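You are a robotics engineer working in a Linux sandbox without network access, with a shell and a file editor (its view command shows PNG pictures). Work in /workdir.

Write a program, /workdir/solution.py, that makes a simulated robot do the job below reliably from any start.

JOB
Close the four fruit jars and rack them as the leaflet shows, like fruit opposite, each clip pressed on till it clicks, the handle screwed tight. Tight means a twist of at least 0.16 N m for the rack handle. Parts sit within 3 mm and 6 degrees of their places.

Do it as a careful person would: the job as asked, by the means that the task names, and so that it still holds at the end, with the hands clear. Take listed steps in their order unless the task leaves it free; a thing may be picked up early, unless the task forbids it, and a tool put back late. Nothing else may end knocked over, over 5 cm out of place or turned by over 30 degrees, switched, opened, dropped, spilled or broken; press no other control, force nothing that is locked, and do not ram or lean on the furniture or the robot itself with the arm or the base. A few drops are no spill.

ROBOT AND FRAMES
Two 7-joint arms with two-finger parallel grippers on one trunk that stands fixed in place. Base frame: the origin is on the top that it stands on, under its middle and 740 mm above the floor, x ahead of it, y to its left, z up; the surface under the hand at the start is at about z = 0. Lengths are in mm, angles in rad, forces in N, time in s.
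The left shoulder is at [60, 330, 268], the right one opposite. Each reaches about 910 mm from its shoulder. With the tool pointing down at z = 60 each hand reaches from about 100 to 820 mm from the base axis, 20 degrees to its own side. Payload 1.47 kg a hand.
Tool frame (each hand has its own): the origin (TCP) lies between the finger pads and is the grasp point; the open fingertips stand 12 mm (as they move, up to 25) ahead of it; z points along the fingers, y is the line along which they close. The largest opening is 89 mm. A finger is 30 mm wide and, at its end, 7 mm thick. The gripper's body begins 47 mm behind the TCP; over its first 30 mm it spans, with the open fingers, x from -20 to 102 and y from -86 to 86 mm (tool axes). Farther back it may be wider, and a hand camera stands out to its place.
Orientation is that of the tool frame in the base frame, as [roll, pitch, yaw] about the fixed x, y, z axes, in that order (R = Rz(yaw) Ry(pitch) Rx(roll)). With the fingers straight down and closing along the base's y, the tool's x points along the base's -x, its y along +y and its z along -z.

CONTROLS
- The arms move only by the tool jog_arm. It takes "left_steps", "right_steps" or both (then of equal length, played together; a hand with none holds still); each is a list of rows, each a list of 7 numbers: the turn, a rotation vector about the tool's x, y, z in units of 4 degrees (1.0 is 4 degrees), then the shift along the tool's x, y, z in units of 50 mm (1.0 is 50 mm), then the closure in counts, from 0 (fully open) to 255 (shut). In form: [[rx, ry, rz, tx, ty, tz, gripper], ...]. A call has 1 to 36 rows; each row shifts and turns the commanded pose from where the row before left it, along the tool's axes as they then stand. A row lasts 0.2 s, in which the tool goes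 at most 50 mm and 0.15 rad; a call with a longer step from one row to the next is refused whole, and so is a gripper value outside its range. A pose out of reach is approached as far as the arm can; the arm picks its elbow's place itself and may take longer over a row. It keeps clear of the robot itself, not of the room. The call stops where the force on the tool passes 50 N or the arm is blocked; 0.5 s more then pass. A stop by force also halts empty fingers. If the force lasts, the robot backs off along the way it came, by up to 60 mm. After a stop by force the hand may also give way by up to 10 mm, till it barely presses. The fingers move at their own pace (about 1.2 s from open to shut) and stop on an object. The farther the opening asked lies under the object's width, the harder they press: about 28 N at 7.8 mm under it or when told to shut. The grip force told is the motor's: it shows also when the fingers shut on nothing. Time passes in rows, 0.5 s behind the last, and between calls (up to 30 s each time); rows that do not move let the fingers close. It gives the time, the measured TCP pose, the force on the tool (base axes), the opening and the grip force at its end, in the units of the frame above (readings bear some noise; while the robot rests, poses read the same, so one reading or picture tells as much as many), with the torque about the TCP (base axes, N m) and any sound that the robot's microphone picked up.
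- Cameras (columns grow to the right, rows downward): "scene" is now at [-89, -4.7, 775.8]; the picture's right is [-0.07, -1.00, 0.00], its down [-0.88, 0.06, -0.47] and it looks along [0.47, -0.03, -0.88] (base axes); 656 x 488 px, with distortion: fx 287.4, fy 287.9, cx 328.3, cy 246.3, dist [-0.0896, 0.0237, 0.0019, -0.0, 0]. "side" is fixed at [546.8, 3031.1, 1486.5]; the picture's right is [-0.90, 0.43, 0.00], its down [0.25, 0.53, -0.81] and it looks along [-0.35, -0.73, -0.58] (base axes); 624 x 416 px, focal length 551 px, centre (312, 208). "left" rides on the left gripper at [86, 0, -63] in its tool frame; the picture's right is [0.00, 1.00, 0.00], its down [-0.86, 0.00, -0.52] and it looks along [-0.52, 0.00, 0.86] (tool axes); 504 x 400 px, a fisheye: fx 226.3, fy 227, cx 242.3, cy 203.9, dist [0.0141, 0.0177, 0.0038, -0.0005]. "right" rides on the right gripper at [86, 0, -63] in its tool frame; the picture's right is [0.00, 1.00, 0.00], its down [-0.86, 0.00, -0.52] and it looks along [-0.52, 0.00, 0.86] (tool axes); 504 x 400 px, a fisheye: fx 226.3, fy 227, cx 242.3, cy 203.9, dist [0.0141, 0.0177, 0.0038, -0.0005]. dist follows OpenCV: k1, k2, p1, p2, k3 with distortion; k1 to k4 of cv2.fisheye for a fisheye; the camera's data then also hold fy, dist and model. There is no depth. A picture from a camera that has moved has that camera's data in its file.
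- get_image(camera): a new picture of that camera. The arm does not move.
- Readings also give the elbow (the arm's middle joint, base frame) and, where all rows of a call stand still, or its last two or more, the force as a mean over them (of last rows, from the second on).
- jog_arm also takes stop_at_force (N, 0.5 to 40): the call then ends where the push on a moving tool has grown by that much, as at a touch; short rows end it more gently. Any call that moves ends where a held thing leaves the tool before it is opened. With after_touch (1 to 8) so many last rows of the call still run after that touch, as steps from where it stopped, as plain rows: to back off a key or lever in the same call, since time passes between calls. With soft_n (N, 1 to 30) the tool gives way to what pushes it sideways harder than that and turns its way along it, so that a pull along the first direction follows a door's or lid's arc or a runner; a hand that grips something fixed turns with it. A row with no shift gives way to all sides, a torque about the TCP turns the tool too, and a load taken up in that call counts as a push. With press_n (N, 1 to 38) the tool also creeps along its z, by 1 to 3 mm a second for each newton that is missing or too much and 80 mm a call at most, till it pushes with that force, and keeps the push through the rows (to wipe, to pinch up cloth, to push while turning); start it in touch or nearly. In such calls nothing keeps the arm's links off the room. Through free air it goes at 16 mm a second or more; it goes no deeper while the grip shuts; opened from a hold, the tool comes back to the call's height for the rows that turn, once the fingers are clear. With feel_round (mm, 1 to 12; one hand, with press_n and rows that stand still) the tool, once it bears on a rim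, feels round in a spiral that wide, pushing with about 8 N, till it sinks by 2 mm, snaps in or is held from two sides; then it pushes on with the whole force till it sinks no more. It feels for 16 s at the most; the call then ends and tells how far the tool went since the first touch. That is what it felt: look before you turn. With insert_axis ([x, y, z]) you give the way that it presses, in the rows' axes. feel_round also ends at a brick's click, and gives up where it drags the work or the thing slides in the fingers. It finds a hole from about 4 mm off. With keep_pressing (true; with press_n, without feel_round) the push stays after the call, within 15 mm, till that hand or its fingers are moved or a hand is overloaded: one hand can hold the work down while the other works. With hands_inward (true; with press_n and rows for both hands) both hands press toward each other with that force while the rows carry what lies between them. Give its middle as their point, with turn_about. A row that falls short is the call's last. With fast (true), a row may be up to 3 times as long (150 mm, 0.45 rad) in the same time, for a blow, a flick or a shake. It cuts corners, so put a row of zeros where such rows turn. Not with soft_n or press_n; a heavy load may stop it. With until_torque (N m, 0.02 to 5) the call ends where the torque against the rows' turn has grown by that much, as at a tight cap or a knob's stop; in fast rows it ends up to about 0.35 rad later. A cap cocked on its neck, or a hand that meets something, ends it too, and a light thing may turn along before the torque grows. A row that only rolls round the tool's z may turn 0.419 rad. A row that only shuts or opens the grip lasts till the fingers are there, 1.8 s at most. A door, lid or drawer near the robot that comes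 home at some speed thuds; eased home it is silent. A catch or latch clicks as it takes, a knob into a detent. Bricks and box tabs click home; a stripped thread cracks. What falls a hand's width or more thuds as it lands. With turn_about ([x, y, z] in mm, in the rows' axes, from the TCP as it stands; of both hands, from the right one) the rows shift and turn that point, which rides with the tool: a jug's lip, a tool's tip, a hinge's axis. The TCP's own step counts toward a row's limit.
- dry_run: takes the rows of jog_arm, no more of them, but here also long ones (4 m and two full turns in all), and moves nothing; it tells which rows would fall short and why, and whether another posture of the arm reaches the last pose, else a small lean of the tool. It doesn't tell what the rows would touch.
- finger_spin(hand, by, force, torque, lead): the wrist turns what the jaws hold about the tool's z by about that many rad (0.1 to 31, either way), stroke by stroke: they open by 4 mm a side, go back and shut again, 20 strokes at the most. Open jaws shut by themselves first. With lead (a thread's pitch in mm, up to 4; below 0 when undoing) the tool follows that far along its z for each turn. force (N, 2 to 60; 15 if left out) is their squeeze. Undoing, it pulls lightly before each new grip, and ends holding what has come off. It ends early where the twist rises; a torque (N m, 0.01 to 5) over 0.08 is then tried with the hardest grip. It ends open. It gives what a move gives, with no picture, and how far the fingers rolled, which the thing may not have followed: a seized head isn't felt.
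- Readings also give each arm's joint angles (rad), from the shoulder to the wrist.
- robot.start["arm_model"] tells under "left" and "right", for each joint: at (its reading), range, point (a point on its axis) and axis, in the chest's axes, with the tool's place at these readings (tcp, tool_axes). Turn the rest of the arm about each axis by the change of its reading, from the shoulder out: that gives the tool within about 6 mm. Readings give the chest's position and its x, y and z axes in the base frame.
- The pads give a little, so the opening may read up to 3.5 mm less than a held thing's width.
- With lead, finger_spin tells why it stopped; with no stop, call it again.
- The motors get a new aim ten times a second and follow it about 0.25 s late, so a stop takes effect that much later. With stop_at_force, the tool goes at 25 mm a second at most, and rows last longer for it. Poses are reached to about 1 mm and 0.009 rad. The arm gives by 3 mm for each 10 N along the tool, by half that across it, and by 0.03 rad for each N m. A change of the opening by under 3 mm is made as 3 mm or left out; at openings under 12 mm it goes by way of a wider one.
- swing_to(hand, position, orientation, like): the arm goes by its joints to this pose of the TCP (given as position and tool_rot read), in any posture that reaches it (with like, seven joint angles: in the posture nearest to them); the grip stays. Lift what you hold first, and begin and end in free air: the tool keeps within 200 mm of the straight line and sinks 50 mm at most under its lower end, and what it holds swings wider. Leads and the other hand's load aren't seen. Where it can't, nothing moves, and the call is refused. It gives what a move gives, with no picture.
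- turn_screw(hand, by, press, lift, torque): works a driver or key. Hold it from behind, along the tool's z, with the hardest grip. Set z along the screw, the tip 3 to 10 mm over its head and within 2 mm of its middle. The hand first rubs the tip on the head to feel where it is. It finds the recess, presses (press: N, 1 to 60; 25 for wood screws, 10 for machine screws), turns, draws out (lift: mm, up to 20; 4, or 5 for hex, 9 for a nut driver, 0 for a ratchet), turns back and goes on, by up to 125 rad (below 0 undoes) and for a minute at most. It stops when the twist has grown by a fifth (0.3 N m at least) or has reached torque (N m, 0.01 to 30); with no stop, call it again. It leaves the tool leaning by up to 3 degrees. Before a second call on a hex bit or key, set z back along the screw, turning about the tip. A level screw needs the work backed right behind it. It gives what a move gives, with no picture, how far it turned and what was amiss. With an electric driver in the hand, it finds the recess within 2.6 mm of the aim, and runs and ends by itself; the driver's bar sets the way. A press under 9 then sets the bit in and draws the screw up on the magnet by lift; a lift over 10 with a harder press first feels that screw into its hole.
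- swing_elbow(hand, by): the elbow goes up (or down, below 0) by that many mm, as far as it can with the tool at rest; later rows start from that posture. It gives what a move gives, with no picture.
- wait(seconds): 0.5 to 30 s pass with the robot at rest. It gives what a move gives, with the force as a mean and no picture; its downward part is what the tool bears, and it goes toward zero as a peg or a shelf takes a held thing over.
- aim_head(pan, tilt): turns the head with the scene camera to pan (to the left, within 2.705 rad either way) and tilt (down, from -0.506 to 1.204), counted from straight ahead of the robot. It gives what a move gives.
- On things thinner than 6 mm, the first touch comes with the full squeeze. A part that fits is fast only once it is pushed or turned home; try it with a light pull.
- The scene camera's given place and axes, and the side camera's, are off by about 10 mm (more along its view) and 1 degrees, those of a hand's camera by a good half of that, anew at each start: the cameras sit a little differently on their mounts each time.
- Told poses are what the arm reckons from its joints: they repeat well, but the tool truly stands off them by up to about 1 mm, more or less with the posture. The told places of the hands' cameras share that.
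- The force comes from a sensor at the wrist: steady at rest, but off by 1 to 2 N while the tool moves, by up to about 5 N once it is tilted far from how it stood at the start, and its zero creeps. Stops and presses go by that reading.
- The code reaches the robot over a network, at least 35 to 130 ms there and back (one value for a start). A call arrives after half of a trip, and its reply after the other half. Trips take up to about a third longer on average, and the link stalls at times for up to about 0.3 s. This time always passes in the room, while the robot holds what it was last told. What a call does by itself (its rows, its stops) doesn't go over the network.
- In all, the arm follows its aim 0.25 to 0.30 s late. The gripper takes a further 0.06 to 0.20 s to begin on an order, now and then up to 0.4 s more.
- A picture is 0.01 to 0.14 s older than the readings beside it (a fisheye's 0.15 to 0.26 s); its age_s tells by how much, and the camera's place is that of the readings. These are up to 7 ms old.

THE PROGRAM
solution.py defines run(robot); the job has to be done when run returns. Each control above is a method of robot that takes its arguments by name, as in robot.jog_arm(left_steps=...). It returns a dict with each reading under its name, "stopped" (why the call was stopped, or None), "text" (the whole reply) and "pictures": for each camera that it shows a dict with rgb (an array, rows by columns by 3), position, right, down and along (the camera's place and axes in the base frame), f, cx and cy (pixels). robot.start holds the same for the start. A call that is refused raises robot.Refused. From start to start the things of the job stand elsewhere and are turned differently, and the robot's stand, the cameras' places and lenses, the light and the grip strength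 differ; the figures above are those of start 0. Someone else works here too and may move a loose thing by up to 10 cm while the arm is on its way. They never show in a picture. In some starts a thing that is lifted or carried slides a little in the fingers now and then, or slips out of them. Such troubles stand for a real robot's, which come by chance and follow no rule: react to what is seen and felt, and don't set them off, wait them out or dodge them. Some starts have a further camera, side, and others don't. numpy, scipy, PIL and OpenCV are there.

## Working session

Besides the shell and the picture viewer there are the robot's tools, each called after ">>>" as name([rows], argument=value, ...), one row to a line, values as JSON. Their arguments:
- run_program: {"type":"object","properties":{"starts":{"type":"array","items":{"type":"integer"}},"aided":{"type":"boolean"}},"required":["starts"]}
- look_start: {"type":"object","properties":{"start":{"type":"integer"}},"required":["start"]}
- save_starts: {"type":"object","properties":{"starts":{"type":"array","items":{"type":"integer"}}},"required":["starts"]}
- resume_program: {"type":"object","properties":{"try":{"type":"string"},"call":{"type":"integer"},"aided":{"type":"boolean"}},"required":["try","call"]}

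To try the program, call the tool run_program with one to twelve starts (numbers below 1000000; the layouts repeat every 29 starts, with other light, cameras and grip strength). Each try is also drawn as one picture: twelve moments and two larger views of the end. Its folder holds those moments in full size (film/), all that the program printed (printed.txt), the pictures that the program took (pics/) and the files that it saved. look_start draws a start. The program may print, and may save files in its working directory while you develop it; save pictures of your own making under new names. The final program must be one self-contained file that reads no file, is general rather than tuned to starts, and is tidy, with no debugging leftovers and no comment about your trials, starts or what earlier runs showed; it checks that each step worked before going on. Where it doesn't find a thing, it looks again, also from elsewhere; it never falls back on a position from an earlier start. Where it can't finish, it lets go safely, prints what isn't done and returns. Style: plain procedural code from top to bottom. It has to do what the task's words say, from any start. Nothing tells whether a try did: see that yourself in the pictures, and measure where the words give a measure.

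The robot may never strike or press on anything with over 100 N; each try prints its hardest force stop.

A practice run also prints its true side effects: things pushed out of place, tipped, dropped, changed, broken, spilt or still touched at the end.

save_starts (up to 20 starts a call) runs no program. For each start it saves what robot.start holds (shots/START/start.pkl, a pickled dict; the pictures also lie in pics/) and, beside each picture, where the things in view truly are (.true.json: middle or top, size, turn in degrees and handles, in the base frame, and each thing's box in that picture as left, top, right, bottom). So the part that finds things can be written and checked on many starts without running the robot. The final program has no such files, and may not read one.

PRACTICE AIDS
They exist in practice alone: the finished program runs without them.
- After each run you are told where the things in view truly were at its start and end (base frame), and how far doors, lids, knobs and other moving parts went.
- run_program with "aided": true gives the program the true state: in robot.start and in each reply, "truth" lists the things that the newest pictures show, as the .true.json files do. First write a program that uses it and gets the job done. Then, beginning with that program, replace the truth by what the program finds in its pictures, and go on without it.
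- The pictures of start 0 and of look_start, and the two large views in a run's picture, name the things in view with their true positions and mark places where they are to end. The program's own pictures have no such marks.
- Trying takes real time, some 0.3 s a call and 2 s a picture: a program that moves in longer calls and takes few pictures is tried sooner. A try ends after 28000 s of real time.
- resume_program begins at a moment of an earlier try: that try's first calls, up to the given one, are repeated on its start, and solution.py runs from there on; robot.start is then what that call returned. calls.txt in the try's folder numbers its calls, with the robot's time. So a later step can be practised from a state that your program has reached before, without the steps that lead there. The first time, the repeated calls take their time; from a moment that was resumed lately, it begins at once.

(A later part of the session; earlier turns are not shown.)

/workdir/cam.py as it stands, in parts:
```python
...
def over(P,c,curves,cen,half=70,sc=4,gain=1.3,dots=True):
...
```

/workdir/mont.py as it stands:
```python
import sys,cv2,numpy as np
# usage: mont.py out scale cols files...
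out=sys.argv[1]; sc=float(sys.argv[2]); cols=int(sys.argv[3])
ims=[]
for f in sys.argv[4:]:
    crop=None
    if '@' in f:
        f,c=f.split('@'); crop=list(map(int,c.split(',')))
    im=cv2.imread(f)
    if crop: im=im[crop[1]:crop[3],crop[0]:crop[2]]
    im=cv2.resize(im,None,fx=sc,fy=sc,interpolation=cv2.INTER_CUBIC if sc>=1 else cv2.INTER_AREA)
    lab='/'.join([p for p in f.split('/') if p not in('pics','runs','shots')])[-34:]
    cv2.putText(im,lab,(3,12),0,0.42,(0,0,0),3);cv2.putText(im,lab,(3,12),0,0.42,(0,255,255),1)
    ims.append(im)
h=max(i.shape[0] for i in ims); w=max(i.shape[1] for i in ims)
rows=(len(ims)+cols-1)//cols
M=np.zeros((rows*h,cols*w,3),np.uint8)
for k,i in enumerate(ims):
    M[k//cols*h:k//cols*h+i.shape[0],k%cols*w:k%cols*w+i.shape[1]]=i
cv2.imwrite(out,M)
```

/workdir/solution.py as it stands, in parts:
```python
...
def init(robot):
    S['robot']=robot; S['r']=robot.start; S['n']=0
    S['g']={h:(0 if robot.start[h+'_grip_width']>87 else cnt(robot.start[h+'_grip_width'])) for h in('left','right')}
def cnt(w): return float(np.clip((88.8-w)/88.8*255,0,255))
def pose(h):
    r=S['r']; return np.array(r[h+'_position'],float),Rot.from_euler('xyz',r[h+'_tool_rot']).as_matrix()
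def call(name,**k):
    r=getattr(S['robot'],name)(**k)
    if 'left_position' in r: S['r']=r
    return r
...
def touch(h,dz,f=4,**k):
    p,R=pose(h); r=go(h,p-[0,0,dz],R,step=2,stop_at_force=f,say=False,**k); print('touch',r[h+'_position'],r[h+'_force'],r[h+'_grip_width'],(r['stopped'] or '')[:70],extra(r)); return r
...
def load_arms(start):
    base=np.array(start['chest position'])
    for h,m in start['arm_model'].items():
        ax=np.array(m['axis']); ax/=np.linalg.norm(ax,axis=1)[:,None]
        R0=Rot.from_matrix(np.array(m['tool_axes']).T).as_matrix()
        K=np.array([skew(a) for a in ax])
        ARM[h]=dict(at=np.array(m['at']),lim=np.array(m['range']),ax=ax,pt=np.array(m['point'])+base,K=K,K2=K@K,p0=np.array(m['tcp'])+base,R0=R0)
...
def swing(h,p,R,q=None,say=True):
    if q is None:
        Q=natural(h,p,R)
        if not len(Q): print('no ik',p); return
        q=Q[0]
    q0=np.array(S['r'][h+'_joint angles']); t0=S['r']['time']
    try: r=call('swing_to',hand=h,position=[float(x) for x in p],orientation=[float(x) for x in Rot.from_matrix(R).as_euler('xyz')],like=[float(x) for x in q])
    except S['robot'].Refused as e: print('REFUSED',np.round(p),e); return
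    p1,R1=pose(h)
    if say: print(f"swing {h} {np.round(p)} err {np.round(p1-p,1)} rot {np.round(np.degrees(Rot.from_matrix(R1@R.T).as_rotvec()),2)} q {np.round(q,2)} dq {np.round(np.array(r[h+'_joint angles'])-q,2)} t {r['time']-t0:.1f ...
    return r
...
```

View /workdir/v/a.png

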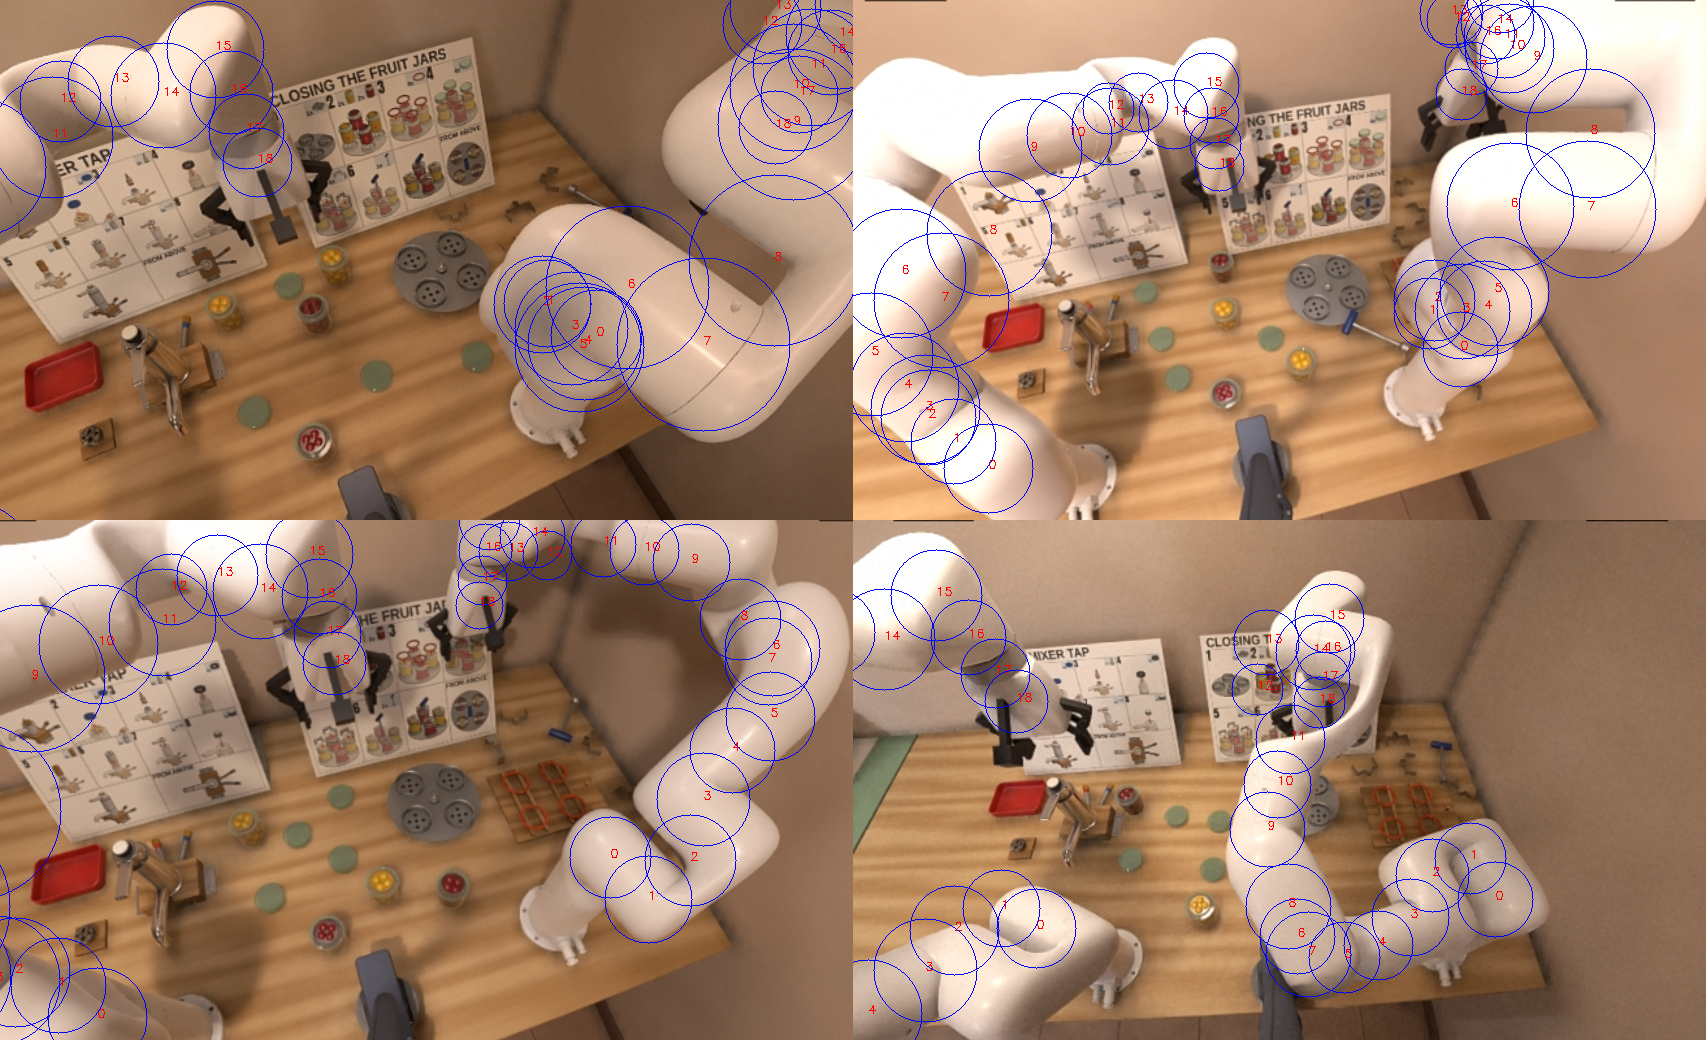

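```bash
cd /workdir; mkdir -p src; cat > src/p1_motion.py <<'E'
"""Close four fruit jars and rack them: jars, rings, lids, clips, then the handle.

Lengths are in mm and forces in N. A pose is a pair (position, rotation matrix).
"""
import cv2
import numpy as np
from scipy import ndimage
from scipy.optimize import least_squares
from scipy.spatial.transform import Rotation

HANDS = ("left", "right")
UP = np.array([0.0, 0.0, 1.0])
DOWN = np.diag([-1.0, 1.0, -1.0])
OPEN = 88.8
CAMERA_AT = np.array([86.0, 0.0, -63.0])
CAMERA_ALONG = np.array([-0.516, 0.0, 0.8566])

state = {}  # the robot, its last reading, and per hand: model, aim, opening, load, camera
world = {}  # what has been seen: walls, obstacles, the rack and the parts


class Trouble(Exception):
    """A step did not work out; the caller may look again and retry."""


# ---------------------------------------------------------------- geometry

def turn(axis, degrees):
    return Rotation.from_rotvec(np.asarray(axis, float) * np.radians(degrees)).as_matrix()


def unit(v):
    return v / (np.linalg.norm(v, axis=-1, keepdims=True) + 1e-12)


def heading(degrees):
    return np.array([np.cos(np.radians(degrees)), np.sin(np.radians(degrees)), 0.0])


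def bearing(v):
    return float(np.degrees(np.arctan2(v[1], v[0])))


def at_height(p, z):
    return np.array([p[0], p[1], z], float)


def apart(p, q):
    return float(np.hypot(p[0] - q[0], p[1] - q[1]))


def angle_between(r0, r1):
    return float(np.degrees(Rotation.from_matrix(r0.T @ r1).magnitude()))


def tip_reach(width):
    """How far the fingertips stand ahead of the TCP at this opening."""
    return float(np.interp(width, [0, 6, 16, 26, 37, 47, 58, 68, 78, 89],
                           [23.9, 24.3, 24.8, 24.6, 23.9, 23.0, 21.2, 18.8, 15.8, 11.8]))


# ---------------------------------------------------------------- kinematics

def load_arm(start, hand):
    model = start["arm_model"][hand]
    chest = np.array(start["chest position"])
    axes = unit(np.array(model["axis"]))
    cross = np.array([np.cross(np.eye(3), axis) for axis in axes])
    return {"at": np.array(model["at"]), "range": np.array(model["range"]), "axes": axes,
            "points": np.array(model["point"]) + chest, "cross": cross, "cross2": cross @ cross,
            "tcp": np.array(model["tcp"]) + chest, "side": float(np.sign(axes[0, 2])),
            "tool": Rotation.from_matrix(np.array(model["tool_axes"]).T).as_matrix()}


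def forward(hand, q):
    """Tool positions, tool rotations, joint points and joint axes for rows of joint angles."""
    arm = state[hand]["arm"]
    change = (np.atleast_2d(q) - arm["at"])[:, :, None, None]
    n = len(change)
    rot, shift = np.tile(np.eye(3), (n, 1, 1)), np.zeros((n, 3))
    points, axes = np.empty((n, 7, 3)), np.empty((n, 7, 3))
    for j in range(7):
        points[:, j] = rot @ arm["points"][j] + shift
        axes[:, j] = rot @ arm["axes"][j]
        rot = rot @ (np.eye(3) + np.sin(change[:, j]) * arm["cross"][j]
                     + (1 - np.cos(change[:, j])) * arm["cross2"][j])
        shift = points[:, j] - rot @ arm["points"][j]
    return rot @ arm["tcp"] + shift, rot @ arm["tool"], points, axes


def inverse(hand, p, r, q, steps=25):
    """Joint angles for the poses (p, r) from the guesses q; the third joint keeps its guess."""
    q = np.array(np.atleast_2d(q), float)
    for _ in range(steps):
        now_p, now_r, points, axes = forward(hand, q)
        twist = Rotation.from_matrix(r @ now_r.transpose(0, 2, 1)).as_rotvec()
        error = np.concatenate([(p - now_p) / 300, twist], 1)
        jac = np.concatenate([np.cross(axes, now_p[:, None] - points) / 300, axes], 2)
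        jac[:, 2] = 0
        gram = jac.transpose(0, 2, 1) @ jac + 3e-4 * np.eye(6)
        step = (jac @ np.linalg.solve(gram, error[..., None]))[..., 0]
        q += step * np.minimum(1, 0.5 / (np.abs(step).max(1, keepdims=True) + 1e-9))
    q[:, ::2] = (q[:, ::2] + np.pi) % (2 * np.pi) - np.pi
    return q, (np.abs(error).max(1) < 2e-3) & (limit_margin(hand, q) > 0.1)


def limit_margin(hand, q):
    limits = state[hand]["arm"]["range"]
    return np.minimum(q - limits[:, 0], limits[:, 1] - q).min(-1)


def postures(hand, p, r):
    """Elbow-up postures for the poses (p, r): their joint angles and the pose each belongs to."""
    arm = state[hand]["arm"]
    wrist = p - 250 * r[:, :, 2] - arm["points"][0]
    facing = arm["side"] * np.arctan2(wrist[:, 1], wrist[:, 0])
    styles = [(0.0, roll) for roll in (0.0, 1.6, -1.6, 3.0)] + [(s, 0.0) for s in (0.5, -0.5, 1.0, -1.0)]
    guesses = np.array([[a - 0.8 * swivel, -0.2, swivel, 2.0, roll, 1.0 if abs(roll) < 2 else -0.8, 0.0]
                        for a in facing for swivel, roll in styles])
    index = np.repeat(np.arange(len(p)), len(styles))
    _, now_r, _, axes = forward(hand, guesses)
    twist = Rotation.from_matrix(r[index] @ now_r.transpose(0, 2, 1)).as_rotvec()
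    guesses[:, 6] = (twist * axes[:, 6]).sum(1)
    q, good = inverse(hand, p[index], r[index], guesses)
    good &= (q[:, 3] > 0.55) & (np.abs(q[:, 0]) < 2.5)
    return q[good], index[good]


def awkwardness(hand, q):
    """A cost that is small for plain postures away from the joints' ends and full stretch."""
    return (0.5 * np.abs(q[:, 2]) + 0.3 * np.abs(q[:, 4]) + 4 * np.maximum(0, 0.45 - limit_margin(hand, q))
            + 2 * np.maximum(0, 1.0 - q[:, 3]) + np.maximum(0, 0.3 - q[:, 5]))


# ---------------------------------------------------------------- clearance

def hand_balls(width):
    """The gripper and its camera as balls (x, y, z, radius) in the tool frame."""
    tip, y = tip_reach(width), width / 2
    balls = [(0, 0, -150, 42), (0, 0, -112, 40), (86, 0, -72, 22), (48, 0, -92, 16), (0, 0, -67, 21)]
    for s in (-1, 1):
        balls += [(x, s * (y + 3.5), tip - back, 4) for x in (-11, 0, 11) for back in (4, 13)]
        balls += [(x, s * (y + 6), tip - 28, 7) for x in (-8, 8)]
        balls += [(0, s * (y + 10), tip - 46, 15), (0, s * (44 + y / 2), -62, 20), (0, s * 30, -80, 26)]
    return np.array(balls, float)


def place_balls(balls, p, r):
    centres = p[:, None] + np.einsum("nij,kj->nki", r, balls[:, :3])
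    return centres, balls[:, 3]


def arm_balls(hand, q):
    """The arm's links as balls, from the shoulder to the wrist, and the tool poses."""
    p, r, points, axes = forward(hand, q)
    side = state[hand]["arm"]["side"]
    shoulder, elbow, wrist, flange = points[:, 1], points[:, 3], points[:, 5], points[:, 6]
    upper, fore, z = axes[:, 2] * side, axes[:, 4] * side, r[:, :, 2]
    a2, a4, a6 = axes[:, 1] * side, axes[:, 3] * side, axes[:, 5] * side
    root = wrist - 342.5 * fore
    balls = [(shoulder, 56), (shoulder + 85 * a2, 56), (shoulder + 85 * a2 + 80 * upper, 56),
             (shoulder + 25 * a2 + 135 * upper, 56), (shoulder + 190 * upper, 50),
             (shoulder + 250 * upper, 54), (elbow, 56), (elbow - 85 * a4, 56),
             (root + 70 * fore - 75 * a4, 56), (root + 120 * fore - 10 * a4, 54), (root + 180 * fore, 46),
             (root + 235 * fore, 44), (root + 285 * fore - 60 * a6, 34), (wrist - 60 * a6, 42), (wrist, 48),
             (flange - 125 * z, 40), (flange - 90 * z, 47), (flange - 45 * z, 44)]
    return np.stack([c for c, _ in balls], 1), np.array([size for _, size in balls], float), p, r


def gap_to_room(centres, radii, skip=()):
    """Per row, the least gap from the balls to the walls, the leaflets and all that stands about."""
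    gap = np.full(centres.shape[:2], 200.0)
    for planes in world["solids"]:
        gap = np.minimum(gap, (centres @ planes[:, :3].T - planes[:, 3]).max(-1) - radii)
    low = centres[..., 2] - radii < 330
    posts = obstacle_posts(skip)
    points, sizes = centres[low].astype(np.float32), np.broadcast_to(radii, low.shape)[low]
    if len(points):
        near = ((posts[:, :2] + posts[:, 2:3] > points[:, :2].min(0) - 100)
                & (posts[:, :2] - posts[:, 2:3] < points[:, :2].max(0) + 100)).all(1)
        least = np.full(len(points), 200, np.float32)
        for x, y, radius, top in posts[near]:
            side = np.hypot(points[:, 0] - x, points[:, 1] - y) - radius
            above = points[:, 2] - top
            outside = np.hypot(np.maximum(side, 0), np.maximum(above, 0))
            least = np.minimum(least, outside + np.minimum(np.maximum(side, above), 0))
        gap[low] = np.minimum(gap[low], least - sizes)
    return gap.min(1)


def gap_between(centres, radii, others, other_radii):
    distance = np.linalg.norm(centres[:, :, None] - others[..., None, :, :], axis=-1)
    return (distance - radii[:, None] - other_radii).min((1, 2))


def hand_gap(p, r, width, skip=()):
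    """The gripper's gap to the room and the bench; only the fingers may come down to the bench."""
    centres, radii = place_balls(hand_balls(width), p, r)
    floor = (centres[:, :, 2] - radii)[:, radii > 10].min(1)
    return np.minimum(gap_to_room(centres, radii, skip), floor)


def arm_gap(hand, q):
    """The gap of the arm's links to the room, and of arm and gripper to the rest of the robot."""
    centres, radii, p, r = arm_balls(hand, q)
    gap = np.minimum(gap_to_room(centres[:, 2:], radii[2:]), (centres[:, 4:, 2] - radii[4:]).min(1)) - 8
    balls = hand_balls(60)
    grip, grip_radii = place_balls(balls[balls[:, 3] > 10], p, r)
    whole, whole_radii = np.concatenate([centres[:, 2:], grip], 1), np.r_[radii[2:], grip_radii]
    gap = np.minimum(gap, gap_between(whole[:, 10:], whole_radii[10:], centres[:, :5], radii[:5]) - 8)
    gap = np.minimum(gap, gap_between(grip, grip_radii, centres[:, 5:12], radii[5:12]))
    other = HANDS[hand == "left"]
    links, link_radii, other_p, other_r = arm_balls(other, joints(other))
    fingers, finger_radii = place_balls(balls[balls[:, 3] > 10], other_p, other_r)
    mast = np.array([[-0.15 * z + 20, 0, z] for z in range(150, 850, 70)])
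    rest = np.concatenate([links[0], fingers[0], mast])
    return np.minimum(gap, gap_between(whole, whole_radii, rest, np.r_[link_radii, finger_radii, [55] * len(mast)]) - 25)


def travel_gap(hand, q):
    """The least gap of arm, gripper and load at each posture; negative too where a load would tip."""
    p, r, _, _ = forward(hand, q)
    load = state[hand]["load"]
    balls = hand_balls(reading(hand, "grip_width"))
    balls = np.concatenate([balls[balls[:, 3] > 5], [[0, 0, 12, 16]]] + ([load["balls"]] if load else []))
    centres, radii = place_balls(balls, p, r)
    gap = np.minimum(gap_to_room(centres, radii), (centres[:, :, 2] - radii).min(1))
    if load and load["level"]:
        gap = np.minimum(gap, (-r[:, 2, 2] - np.cos(np.radians(9))) * 3000)
    return np.minimum(gap, arm_gap(hand, q))


# ---------------------------------------------------------------- moving

def command(name, **arguments):
    try:
        reply = getattr(state["robot"], name)(**arguments)
    except state["robot"].Refused as refusal:
        raise Trouble(f"{name} was refused: {refusal}") from None
    if "left_position" in reply:
        state["reading"] = reply
    return reply


def reading(hand, name):
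    return state["reading"][f"{hand}_{name}"]


def joints(hand):
    return np.array(reading(hand, "joint angles"))


def pose(hand):
    return np.array(reading(hand, "position")), Rotation.from_euler("xyz", reading(hand, "tool_rot")).as_matrix()


def counts(width):
    return float(np.clip(255 * (1 - width / OPEN), 0, 255))


def grip(hand, width):
    """Drive the fingers to this opening (0: the hardest grip) and return the opening they reach."""
    state[hand]["opening"] = width
    reply = command("jog_arm", **{f"{hand}_steps": [[0, 0, 0, 0, 0, 0, counts(width)]]})
    if reply["stopped"]:
        state[hand]["aim"] = pose(hand)
    return reading(hand, "grip_width")


def glide(hand, p, r=None, step=25.0, **options):
    """Move the tool on a straight line; returns the reply, whose "stopped" tells of a touch."""
    p0, r0 = state[hand]["aim"]
    r = r0 if r is None else r
    twist = Rotation.from_matrix(r0.T @ r).as_rotvec()
    n = int(np.clip(np.ceil(max(np.linalg.norm(p - p0) / step, np.linalg.norm(twist) / 0.1)), 1, 36))
    rows = [[*(np.degrees(twist / n) / 4).tolist(),
             *((p - p0) @ r0 @ Rotation.from_rotvec(twist * i / n).as_matrix() / n / 50).tolist(),
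             counts(state[hand]["opening"])] for i in range(n)]
    reply = command("jog_arm", **{f"{hand}_steps": rows}, **options)
    short = "out of reach" in reply["text"]
    state[hand]["aim"] = pose(hand) if reply["stopped"] or short else (np.array(p, float), r)
    if short and np.linalg.norm(pose(hand)[0] - p) > 3 and not reply["stopped"]:
        raise Trouble("the arm falls short")
    return reply


def settle(hand, p, r=None):
    """Go to a nearby pose in free air, and take out what the readings say is left over."""
    if glide(hand, p, r)["stopped"]:
        raise Trouble("the hand met something")
    for _ in range(2):
        error = p - pose(hand)[0]
        if np.linalg.norm(error) > 0.35:
            glide(hand, state[hand]["aim"][0] + error)


def feel(hand, p, force):
    """Move slowly to p, stopping at a touch of about that force; tells whether there was one."""
    return bool(glide(hand, p, step=2.0, stop_at_force=force)["stopped"])


def line_of(q0, q1):
    return np.linspace(q0, q1, int(np.abs(q1 - q0).max() / 0.07) + 3)


def free_legs(hand, legs, floors):
    """Which straight legs in joint space keep their distance; near tight ends less is asked."""
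    lines = [line_of(a, b) for a, b in legs]
    q = np.concatenate(lines)
    wanted = np.full(len(q), 22.0)
    for end, gap in floors:
        wanted = np.minimum(wanted, gap - 2 + 25 * np.abs(q - end)[:, :6].max(1))
    bad = travel_gap(hand, q) < wanted
    return np.array([not part.any() for part in np.split(bad, np.cumsum([len(line) for line in lines])[:-1])])


def find_route(hand, goal):
    """Postures that lead to the goal: straight, else by way of one or two raised postures."""
    start = joints(hand)
    floors = list(zip((start, goal), travel_gap(hand, np.array([start, goal]))))
    if free_legs(hand, [(start, goal)], floors)[0]:
        return [goal]
    random = np.random.default_rng(0)
    for spread in (0.15, 0.4, 0.8):
        share = random.uniform(0, 1, (60, 7))
        share[:30] = share[:30, :1].round()
        via = start + share * (goal - start)
        p, r, _, _ = forward(hand, via)
        p += random.normal(0, 150 * spread, p.shape) + UP * random.uniform(20, 200, (60, 1))
        if state[hand]["load"] and state[hand]["load"]["level"]:
            r = np.array([turn(UP, bearing(-x)) @ DOWN for x in r[:, :, 0]])
        via[:, 2] += random.normal(0, spread, 60)
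        via, good = inverse(hand, p, r, via, 15)
        via = via[good & (travel_gap(hand, via) > 25)]
        if not len(via):
            continue
        firsts = via[free_legs(hand, [(start, v) for v in via], floors)]
        lasts = via[free_legs(hand, [(v, goal) for v in via], floors)]
        length = lambda a, b: np.abs(a - start).sum() + np.abs(b - a).sum() + np.abs(goal - b).sum()
        pairs = sorted(((a, b) for a in firsts for b in lasts), key=lambda pair: length(*pair))[:60]
        if pairs:
            for (a, b), free in zip(pairs, free_legs(hand, pairs, floors)):
                if free:
                    return [a, goal] if np.allclose(a, b) else [a, b, goal]
    raise Trouble("no clear way for the arm")


def travel(hand, goal, p, r):
    """Swing the arm through free air into the posture goal, which holds the tool at (p, r)."""
    stops = [joints(hand)]
    for q in find_route(hand, goal):
        reach = np.abs(q - stops[-1]) / [0.9, 0.7, 0.9, 0.9, 1.5, 1.2, 2.6]
        stops += list(np.linspace(stops[-1], q, int(reach.max()) + 2)[1:])
    places, turns, _, _ = forward(hand, np.array(stops))
    places[-1], turns[-1] = p, r
    for q, place, rot in list(zip(stops, places, turns))[1:]:
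        reply = command("swing_to", hand=hand, position=place.tolist(), like=q.tolist(),
                        orientation=Rotation.from_matrix(rot).as_euler("xyz").tolist())
        state[hand]["aim"] = pose(hand) if reply["stopped"] else (place, rot)
        if reply["stopped"]:
            raise Trouble(reply["stopped"])


def rank_poses(hand, options, width, skip=(), least=1.0, most=40):
    """Sort out the options that the arm can take up; the best come first.

    An option holds the working pose "p", "r", the way "back" from it to where the hand hovers,
    and a "cost". Those returned also hold the hovering posture "q", and a cost raised by
    tight gaps and awkward postures.
    """
    p, r, back = (np.array([o[key] for o in options]) for key in ("p", "r", "back"))
    gap = np.min([hand_gap(p + share * back, r, width, skip) for share in (0, 0.15, 0.5, 1)], 0)
    cost = np.array([o["cost"] for o in options]) + 12 / (np.maximum(gap, 0) + 2)
    order = [i for i in np.argsort(cost) if gap[i] >= least]
    ranked = []
    for first in range(0, min(len(order), 6 * most), most):
        chosen = np.array(order[first:first + most])
        low, index = postures(hand, p[chosen], r[chosen])
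        if not len(low):
            continue
        index = chosen[index]
        high, good = inverse(hand, p[index] + back[index], r[index], low, 12)
        room = np.minimum(arm_gap(hand, low), arm_gap(hand, high))
        total = (cost[index] + np.maximum(awkwardness(hand, low), awkwardness(hand, high))
                 + 10 / (np.maximum(room, 0) + 5) + 0.06 * np.abs(high - joints(hand)).sum(1))
        good &= (room > 0) & (np.abs(high - low).max(1) < 1.0)
        ranked += [{**options[index[k]], "q": high[k], "cost": total[k], "gap": gap[index[k]], "number": index[k]}
                   for k in np.flatnonzero(good)]
        if len({o["number"] for o in ranked}) >= 6:
            break
    return sorted(ranked, key=lambda o: o["cost"])


def hover_at(hand, ranked, what):
    """Travel to the hovering pose of the first option that works, and return that option."""
    reason = "out of reach"
    for option in ranked[:6]:
        try:
            travel(hand, option["q"], option["p"] + option["back"], option["r"])
            return option
        except Trouble as trouble:
            reason = str(trouble)
            if "held thing" in reason:
                raise
    raise Trouble(f"can't get to {what}: {reason}")
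E
cat > xw.py <<'E'
import pickle
def begin(robot):
    state.clear(); world.clear()
    state.update(robot=robot,reading=robot.start)
    am=robot.start.get('arm_model') or pickle.load(open('/workdir/shots/0/start.pkl','rb'))['arm_model']
    for h in HANDS:
        w=reading(h,'grip_width')
        state[h]=dict(arm=load_arm({**robot.start,'arm_model':am},h),load=None,opening=0 if reading(h,'finger_force')>10 else w); state[h]['aim']=pose(h)
    s,c=np.cos(.35),np.sin(.35)
    world['solids']=[np.array([[0,1,0,-523.]]),np.array([[-1,0,0,-740.]]),np.array([[-s,0,c,-538*s],[0,1,0,110],[0,-1,0,295],[0,0,1,280]]),np.array([[-s,0,c,-500*s],[0,1,0,700],[0,-1,0,-220],[0,0,1,280]])]
    world['posts']=[[60,330,66,300],[60,-330,66,300],[0,0,60,200],[414,-76,97,30],[374,-31,30,85],[141,-62,30,70],[147,145,30,70],[424,327,30,70],[380,450,100,200]]
def obstacle_posts(skip): return np.array(world['posts'],float)
def extra(r): return [l for l in r['text'].split('\n') if l.split(':')[0] not in r or 'out of' in l]
def show(tag,h='right',i=None):
    r=state['reading']; t=r['truth'][i] if i is not None else None
    print(tag,reading(h,'position'),'F',reading(h,'force'),'M',reading(h,'moment'),'w',reading(h,'grip_width'),(r['stopped'] or '')[:80],extra(r),(t['centre'],t['tilt'],t['yaw'],t['foot_top_z']) if t else '')
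def pic(cam,name):
    r=state['robot'].get_image(camera=cam); P=r['pictures'][cam]
    cv2.imwrite(f'{name}.png',P['rgb'][:,:,::-1])
    pickle.dump({**P,'state':{k:v for k,v in state['reading'].items() if k not in('pictures',)},'truth':r.get('truth')},open(f'{name}.pkl','wb')); return P
def frame(z,y): z=np.array(z,float);y=np.array(y,float); return np.array([np.cross(y,z),y,z]).T
def goto(h,opts,w,**k):
    rk=rank_poses(h,opts,w,**k); o=hover_at(h,rk,'x'); print('hover',np.round(o['p']),np.round(o['q'],2),round(o['cost'],2),round(o['gap'],1),'dq',np.round(joints(h)-o['q'],2),np.round(pose(h)[0]-o['p']-o['back'],1)); return o
def up(h,d): return glide(h,state[h]['aim'][0]+UP*d)
E
cat > x5.py <<'E'
def run(robot):
    begin(robot); h='right'
    O=np.array([-1,-1,0]); sock=np.array([373.2,-31.5,0])
    p,R=pose(h); d=heading(22); e=np.cross(d,UP); top=np.array([495.9,-260.1,0])
    glide(h,p-[0,0,100]); grip(h,74)
    t=np.radians(30); z=R[:,2]; tip=top+d*14+UP*(15*np.sin(t)+1.2); p=tip-z*20
    settle(h,p); show('settled'); print(p); grip(h,0); up(h,100); show('lift',i=14)
    foot=top+d*28.5+UP*8; T0=turn(-e,90)
    opts=[dict(p=np.array(s)+turn(UP,a)@T0@(p-foot),r=turn(UP,a)@T0@R,back=UP*90,cost=0) for a in range(0,360,20) for s in([300,120,0],[440,100,0],[280,-170,0],[250,30,0])]
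    o=goto(h,opts,78); glide(h,o['p']+UP*6); feel(h,o['p']-UP*4,3); show('down',i=14); pic(h,'c2'); grip(h,78); show('open',i=14); up(h,70); show('away',i=14)
    t=state['reading']['truth'][14]; c=O+np.array(t['centre'])*[1,1,0]
    o=goto(h,[dict(p=c+UP*54,r=turn(UP,t['yaw']+a)@DOWN,back=UP*60,cost=0) for a in(90,-90)],28); grip(h,28); pic(h,'c3a'); settle(h,c+UP*62); pic(h,'c3'); feel(h,c+UP*48,3); show('touch',i=14); up(h,.3); grip(h,0); show('grip',i=14); up(h,110); pic(h,'c4')
    o=goto(h,[dict(p=sock+UP*140,r=turn(UP,-92)@DOWN,back=UP*30,cost=0)],16); settle(h,o['p']); show('above',i=14); pic(h,'c5'); feel(h,sock+UP*110,3); show('touch',i=14)
    for k in range(24):
        r=up(h,-2); show('press',i=14)
        if r['right_force'][2]>40 or r['stopped']: break
    pic(h,'c6'); glide(h,pose(h)[0]); grip(h,30); up(h,50); show('end',i=14); pic(h,'c7')
E
cat src/p1_motion.py xw.py x5.py > solution.py
```

```text
(no output)
```

>>> resume_program(try="runs/012_start0", call=128, aided=true)

```text
start 0: the program crashed; ended at 181 s after 6 calls; force stops 0; side effects: canning clip1 is still touched; picture: runs/014_start0/film.png
truly, at the start (base frame, mm): preserving rack middle [414.0, -76.0, 15.0], turned -93.0 degrees; cherry jar middle [229.0, -4.0, 35.0], turned 7.0 degrees; rubber ring middle [319.0, -286.0, 18.0], turned -89.0 degrees; glass lid middle [245.0, 129.0, 7.0], turned 82.0 degrees; yellow plum jar middle [141.0, -62.0, 35.0], turned -44.0 degrees; rubber ring middle [321.0, -376.0, 18.0], turned -89.0 degrees; glass lid middle [281.0, 316.0, 7.0], turned -94.0 degrees; cherry jar middle [424.0, 327.0, 35.0], turned -137.0 degrees; rubber ring middle [409.0, -284.0, 18.0], turned -89.0 degrees; glass lid middle [368.0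, 116.0, 7.0], turned 90.0 degrees; yellow plum jar middle [147.0, 145.0, 35.0], turned 39.0 degrees; rubber ring middle [411.0, -374.0, 18.0], turned -89.0 degrees; glass lid middle [390.0, 220.0, 7.0], turned -173.0 degrees; spring clip middle [598.0, -358.0, 8.0], turned 96.0 degrees; spring clip middle [504.0, -257.0, 8.0], turned -68.0 degrees; spring clip middle [426.0, -494.0, 8.0], turned -141.0 degrees
truly, at the end (base frame, mm): preserving rack middle [414.0, -76.0, 15.0], turned -93.0 degrees; cherry jar middle [374.0, -30.0, 43.0], turned 8.0 degrees; rubber ring middle [374.0, -31.0, 70.0], turned -90.0 degrees; glass lid middle [245.0, 129.0, 7.0], turned 82.0 degrees; yellow plum jar middle [141.0, -62.0, 35.0], turned -44.0 degrees; rubber ring middle [147.0, 145.0, 62.0], turned -95.0 degrees; glass lid middle [281.0, 316.0, 7.0], turned -94.0 degrees; cherry jar middle [424.0, 327.0, 35.0], turned -137.0 degrees; rubber ring middle [142.0, -62.0, 62.0], turned -89.0 degrees; glass lid middle [374.0, -31.0, 78.0], turned 91.0 degrees; yellow plum jar middle [147.0, 145.0, 35.0], turned 39.0 degrees; rubber ring middle [410.0, -367.0, 18.0], turned -91.0 degrees; glass lid middle [390.0, 220.0, 7.0], turned -173.0 degrees; spring clip middle [598.0, -358.0, 8.0], turned 96.0 degrees; spring clip middle [503.0, -258.0, 108.0], turned -68.0 degrees; spring clip middle [426.0, -494.0, 8.0], turned -141.0 degrees
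settled [499.7, -258.9, 25.9] F [-0.1, -0.2, 0.0] M [0.01, -0.02, 0.0] w 74.5  [] 
[ 499.63370353 -258.5894296    26.03647064]
lift [499.5, -258.3, 126.4] F [0.0, 0.1, -0.2] M [0.0, -0.01, -0.01] w 64.4  [] ([503.0, -258.0, 108.0], 90, -68.0, [100.0, 116.0])
Traceback (most recent call last):
  File "solution.py", line 439, in run
    o=goto(h,opts,78); glide(h,o['p']+UP*6); feel(h,o['p']-UP*4,3); show('down',i=14); pic(h,'c2'); grip(h,78); show('open',i=14); up(h,70); show('away',i=14)
  File "solution.py", line 428, in goto
    rk=rank_poses(h,opts,w,**k); o=hover_at(h,rk,'x'); print('hover',np.round(o['p']),np.round(o['q'],2),round(o['cost'],2),round(o['gap'],1),'dq',np.round(joints(h)-o['q'],2),np.round(pose(h)[0]-o['p']-o['back'],1)); return o
                                   ~~~~~~~~^^^^^^^^^^
  File "solution.py", line 405, in hover_at
    raise Trouble(f"can't get to {what}: {reason}")
<run_path>.Trouble: can't get to x: out of reach
```

```bash
cd /workdir; R=runs/014_start0; head -16 $R/printed.txt | cut -c1-210; python3 mont.py v/a.png 1.4 4 $R/c{2,3a,3,4,5,6,7}.png@110,80,390,350
```

```text
settled [499.7, -258.9, 25.9] F [-0.1, -0.2, 0.0] M [0.01, -0.02, 0.0] w 74.5  [] 
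[ 499.63370353 -258.5894296    26.03647064]
lift [499.5, -258.3, 126.4] F [0.0, 0.1, -0.2] M [0.0, -0.01, -0.01] w 64.4  [] ([503.0, -258.0, 108.0], 90, -68.0, [100.0, 116.0])
Traceback (most recent call last):
  File "solution.py", line 439, in run
    o=goto(h,opts,78); glide(h,o['p']+UP*6); feel(h,o['p']-UP*4,3); show('down',i=14); pic(h,'c2'); grip(h,78); show('open',i=14); up(h,70); show('away',i=14)
  File "solution.py", line 428, in goto
    rk=rank_poses(h,opts,w,**k); o=hover_at(h,rk,'x'); print('hover',np.round(o['p']),np.round(o['q'],2),round(o['cost'],2),round(o['gap'],1),'dq',np.round(joints(h)-o['q'],2),np.round(pose(h)[0]-o['p']-o['back
                                   ~~~~~~~~^^^^^^^^^^
  File "solution.py", line 405, in hover_at
    raise Trouble(f"can't get to {what}: {reason}")
<run_path>.Trouble: can't get to x: out of reach[ WARN:0@0.008] global loadsave.cpp:275 findDecoder imread_('runs/014_start0/c2.png'): can't open/read file: check file path/integrity
Traceback (most recent call last):
  File "/workdir/mont.py", line 10, in <module>
    if crop: im=im[crop[1]:crop[3],crop[0]:crop[2]]
                ~~^^^^^^^^^^^^^^^^^^^^^^^^^^^^^^^^^
TypeError: 'NoneType' object is not subscriptable
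```

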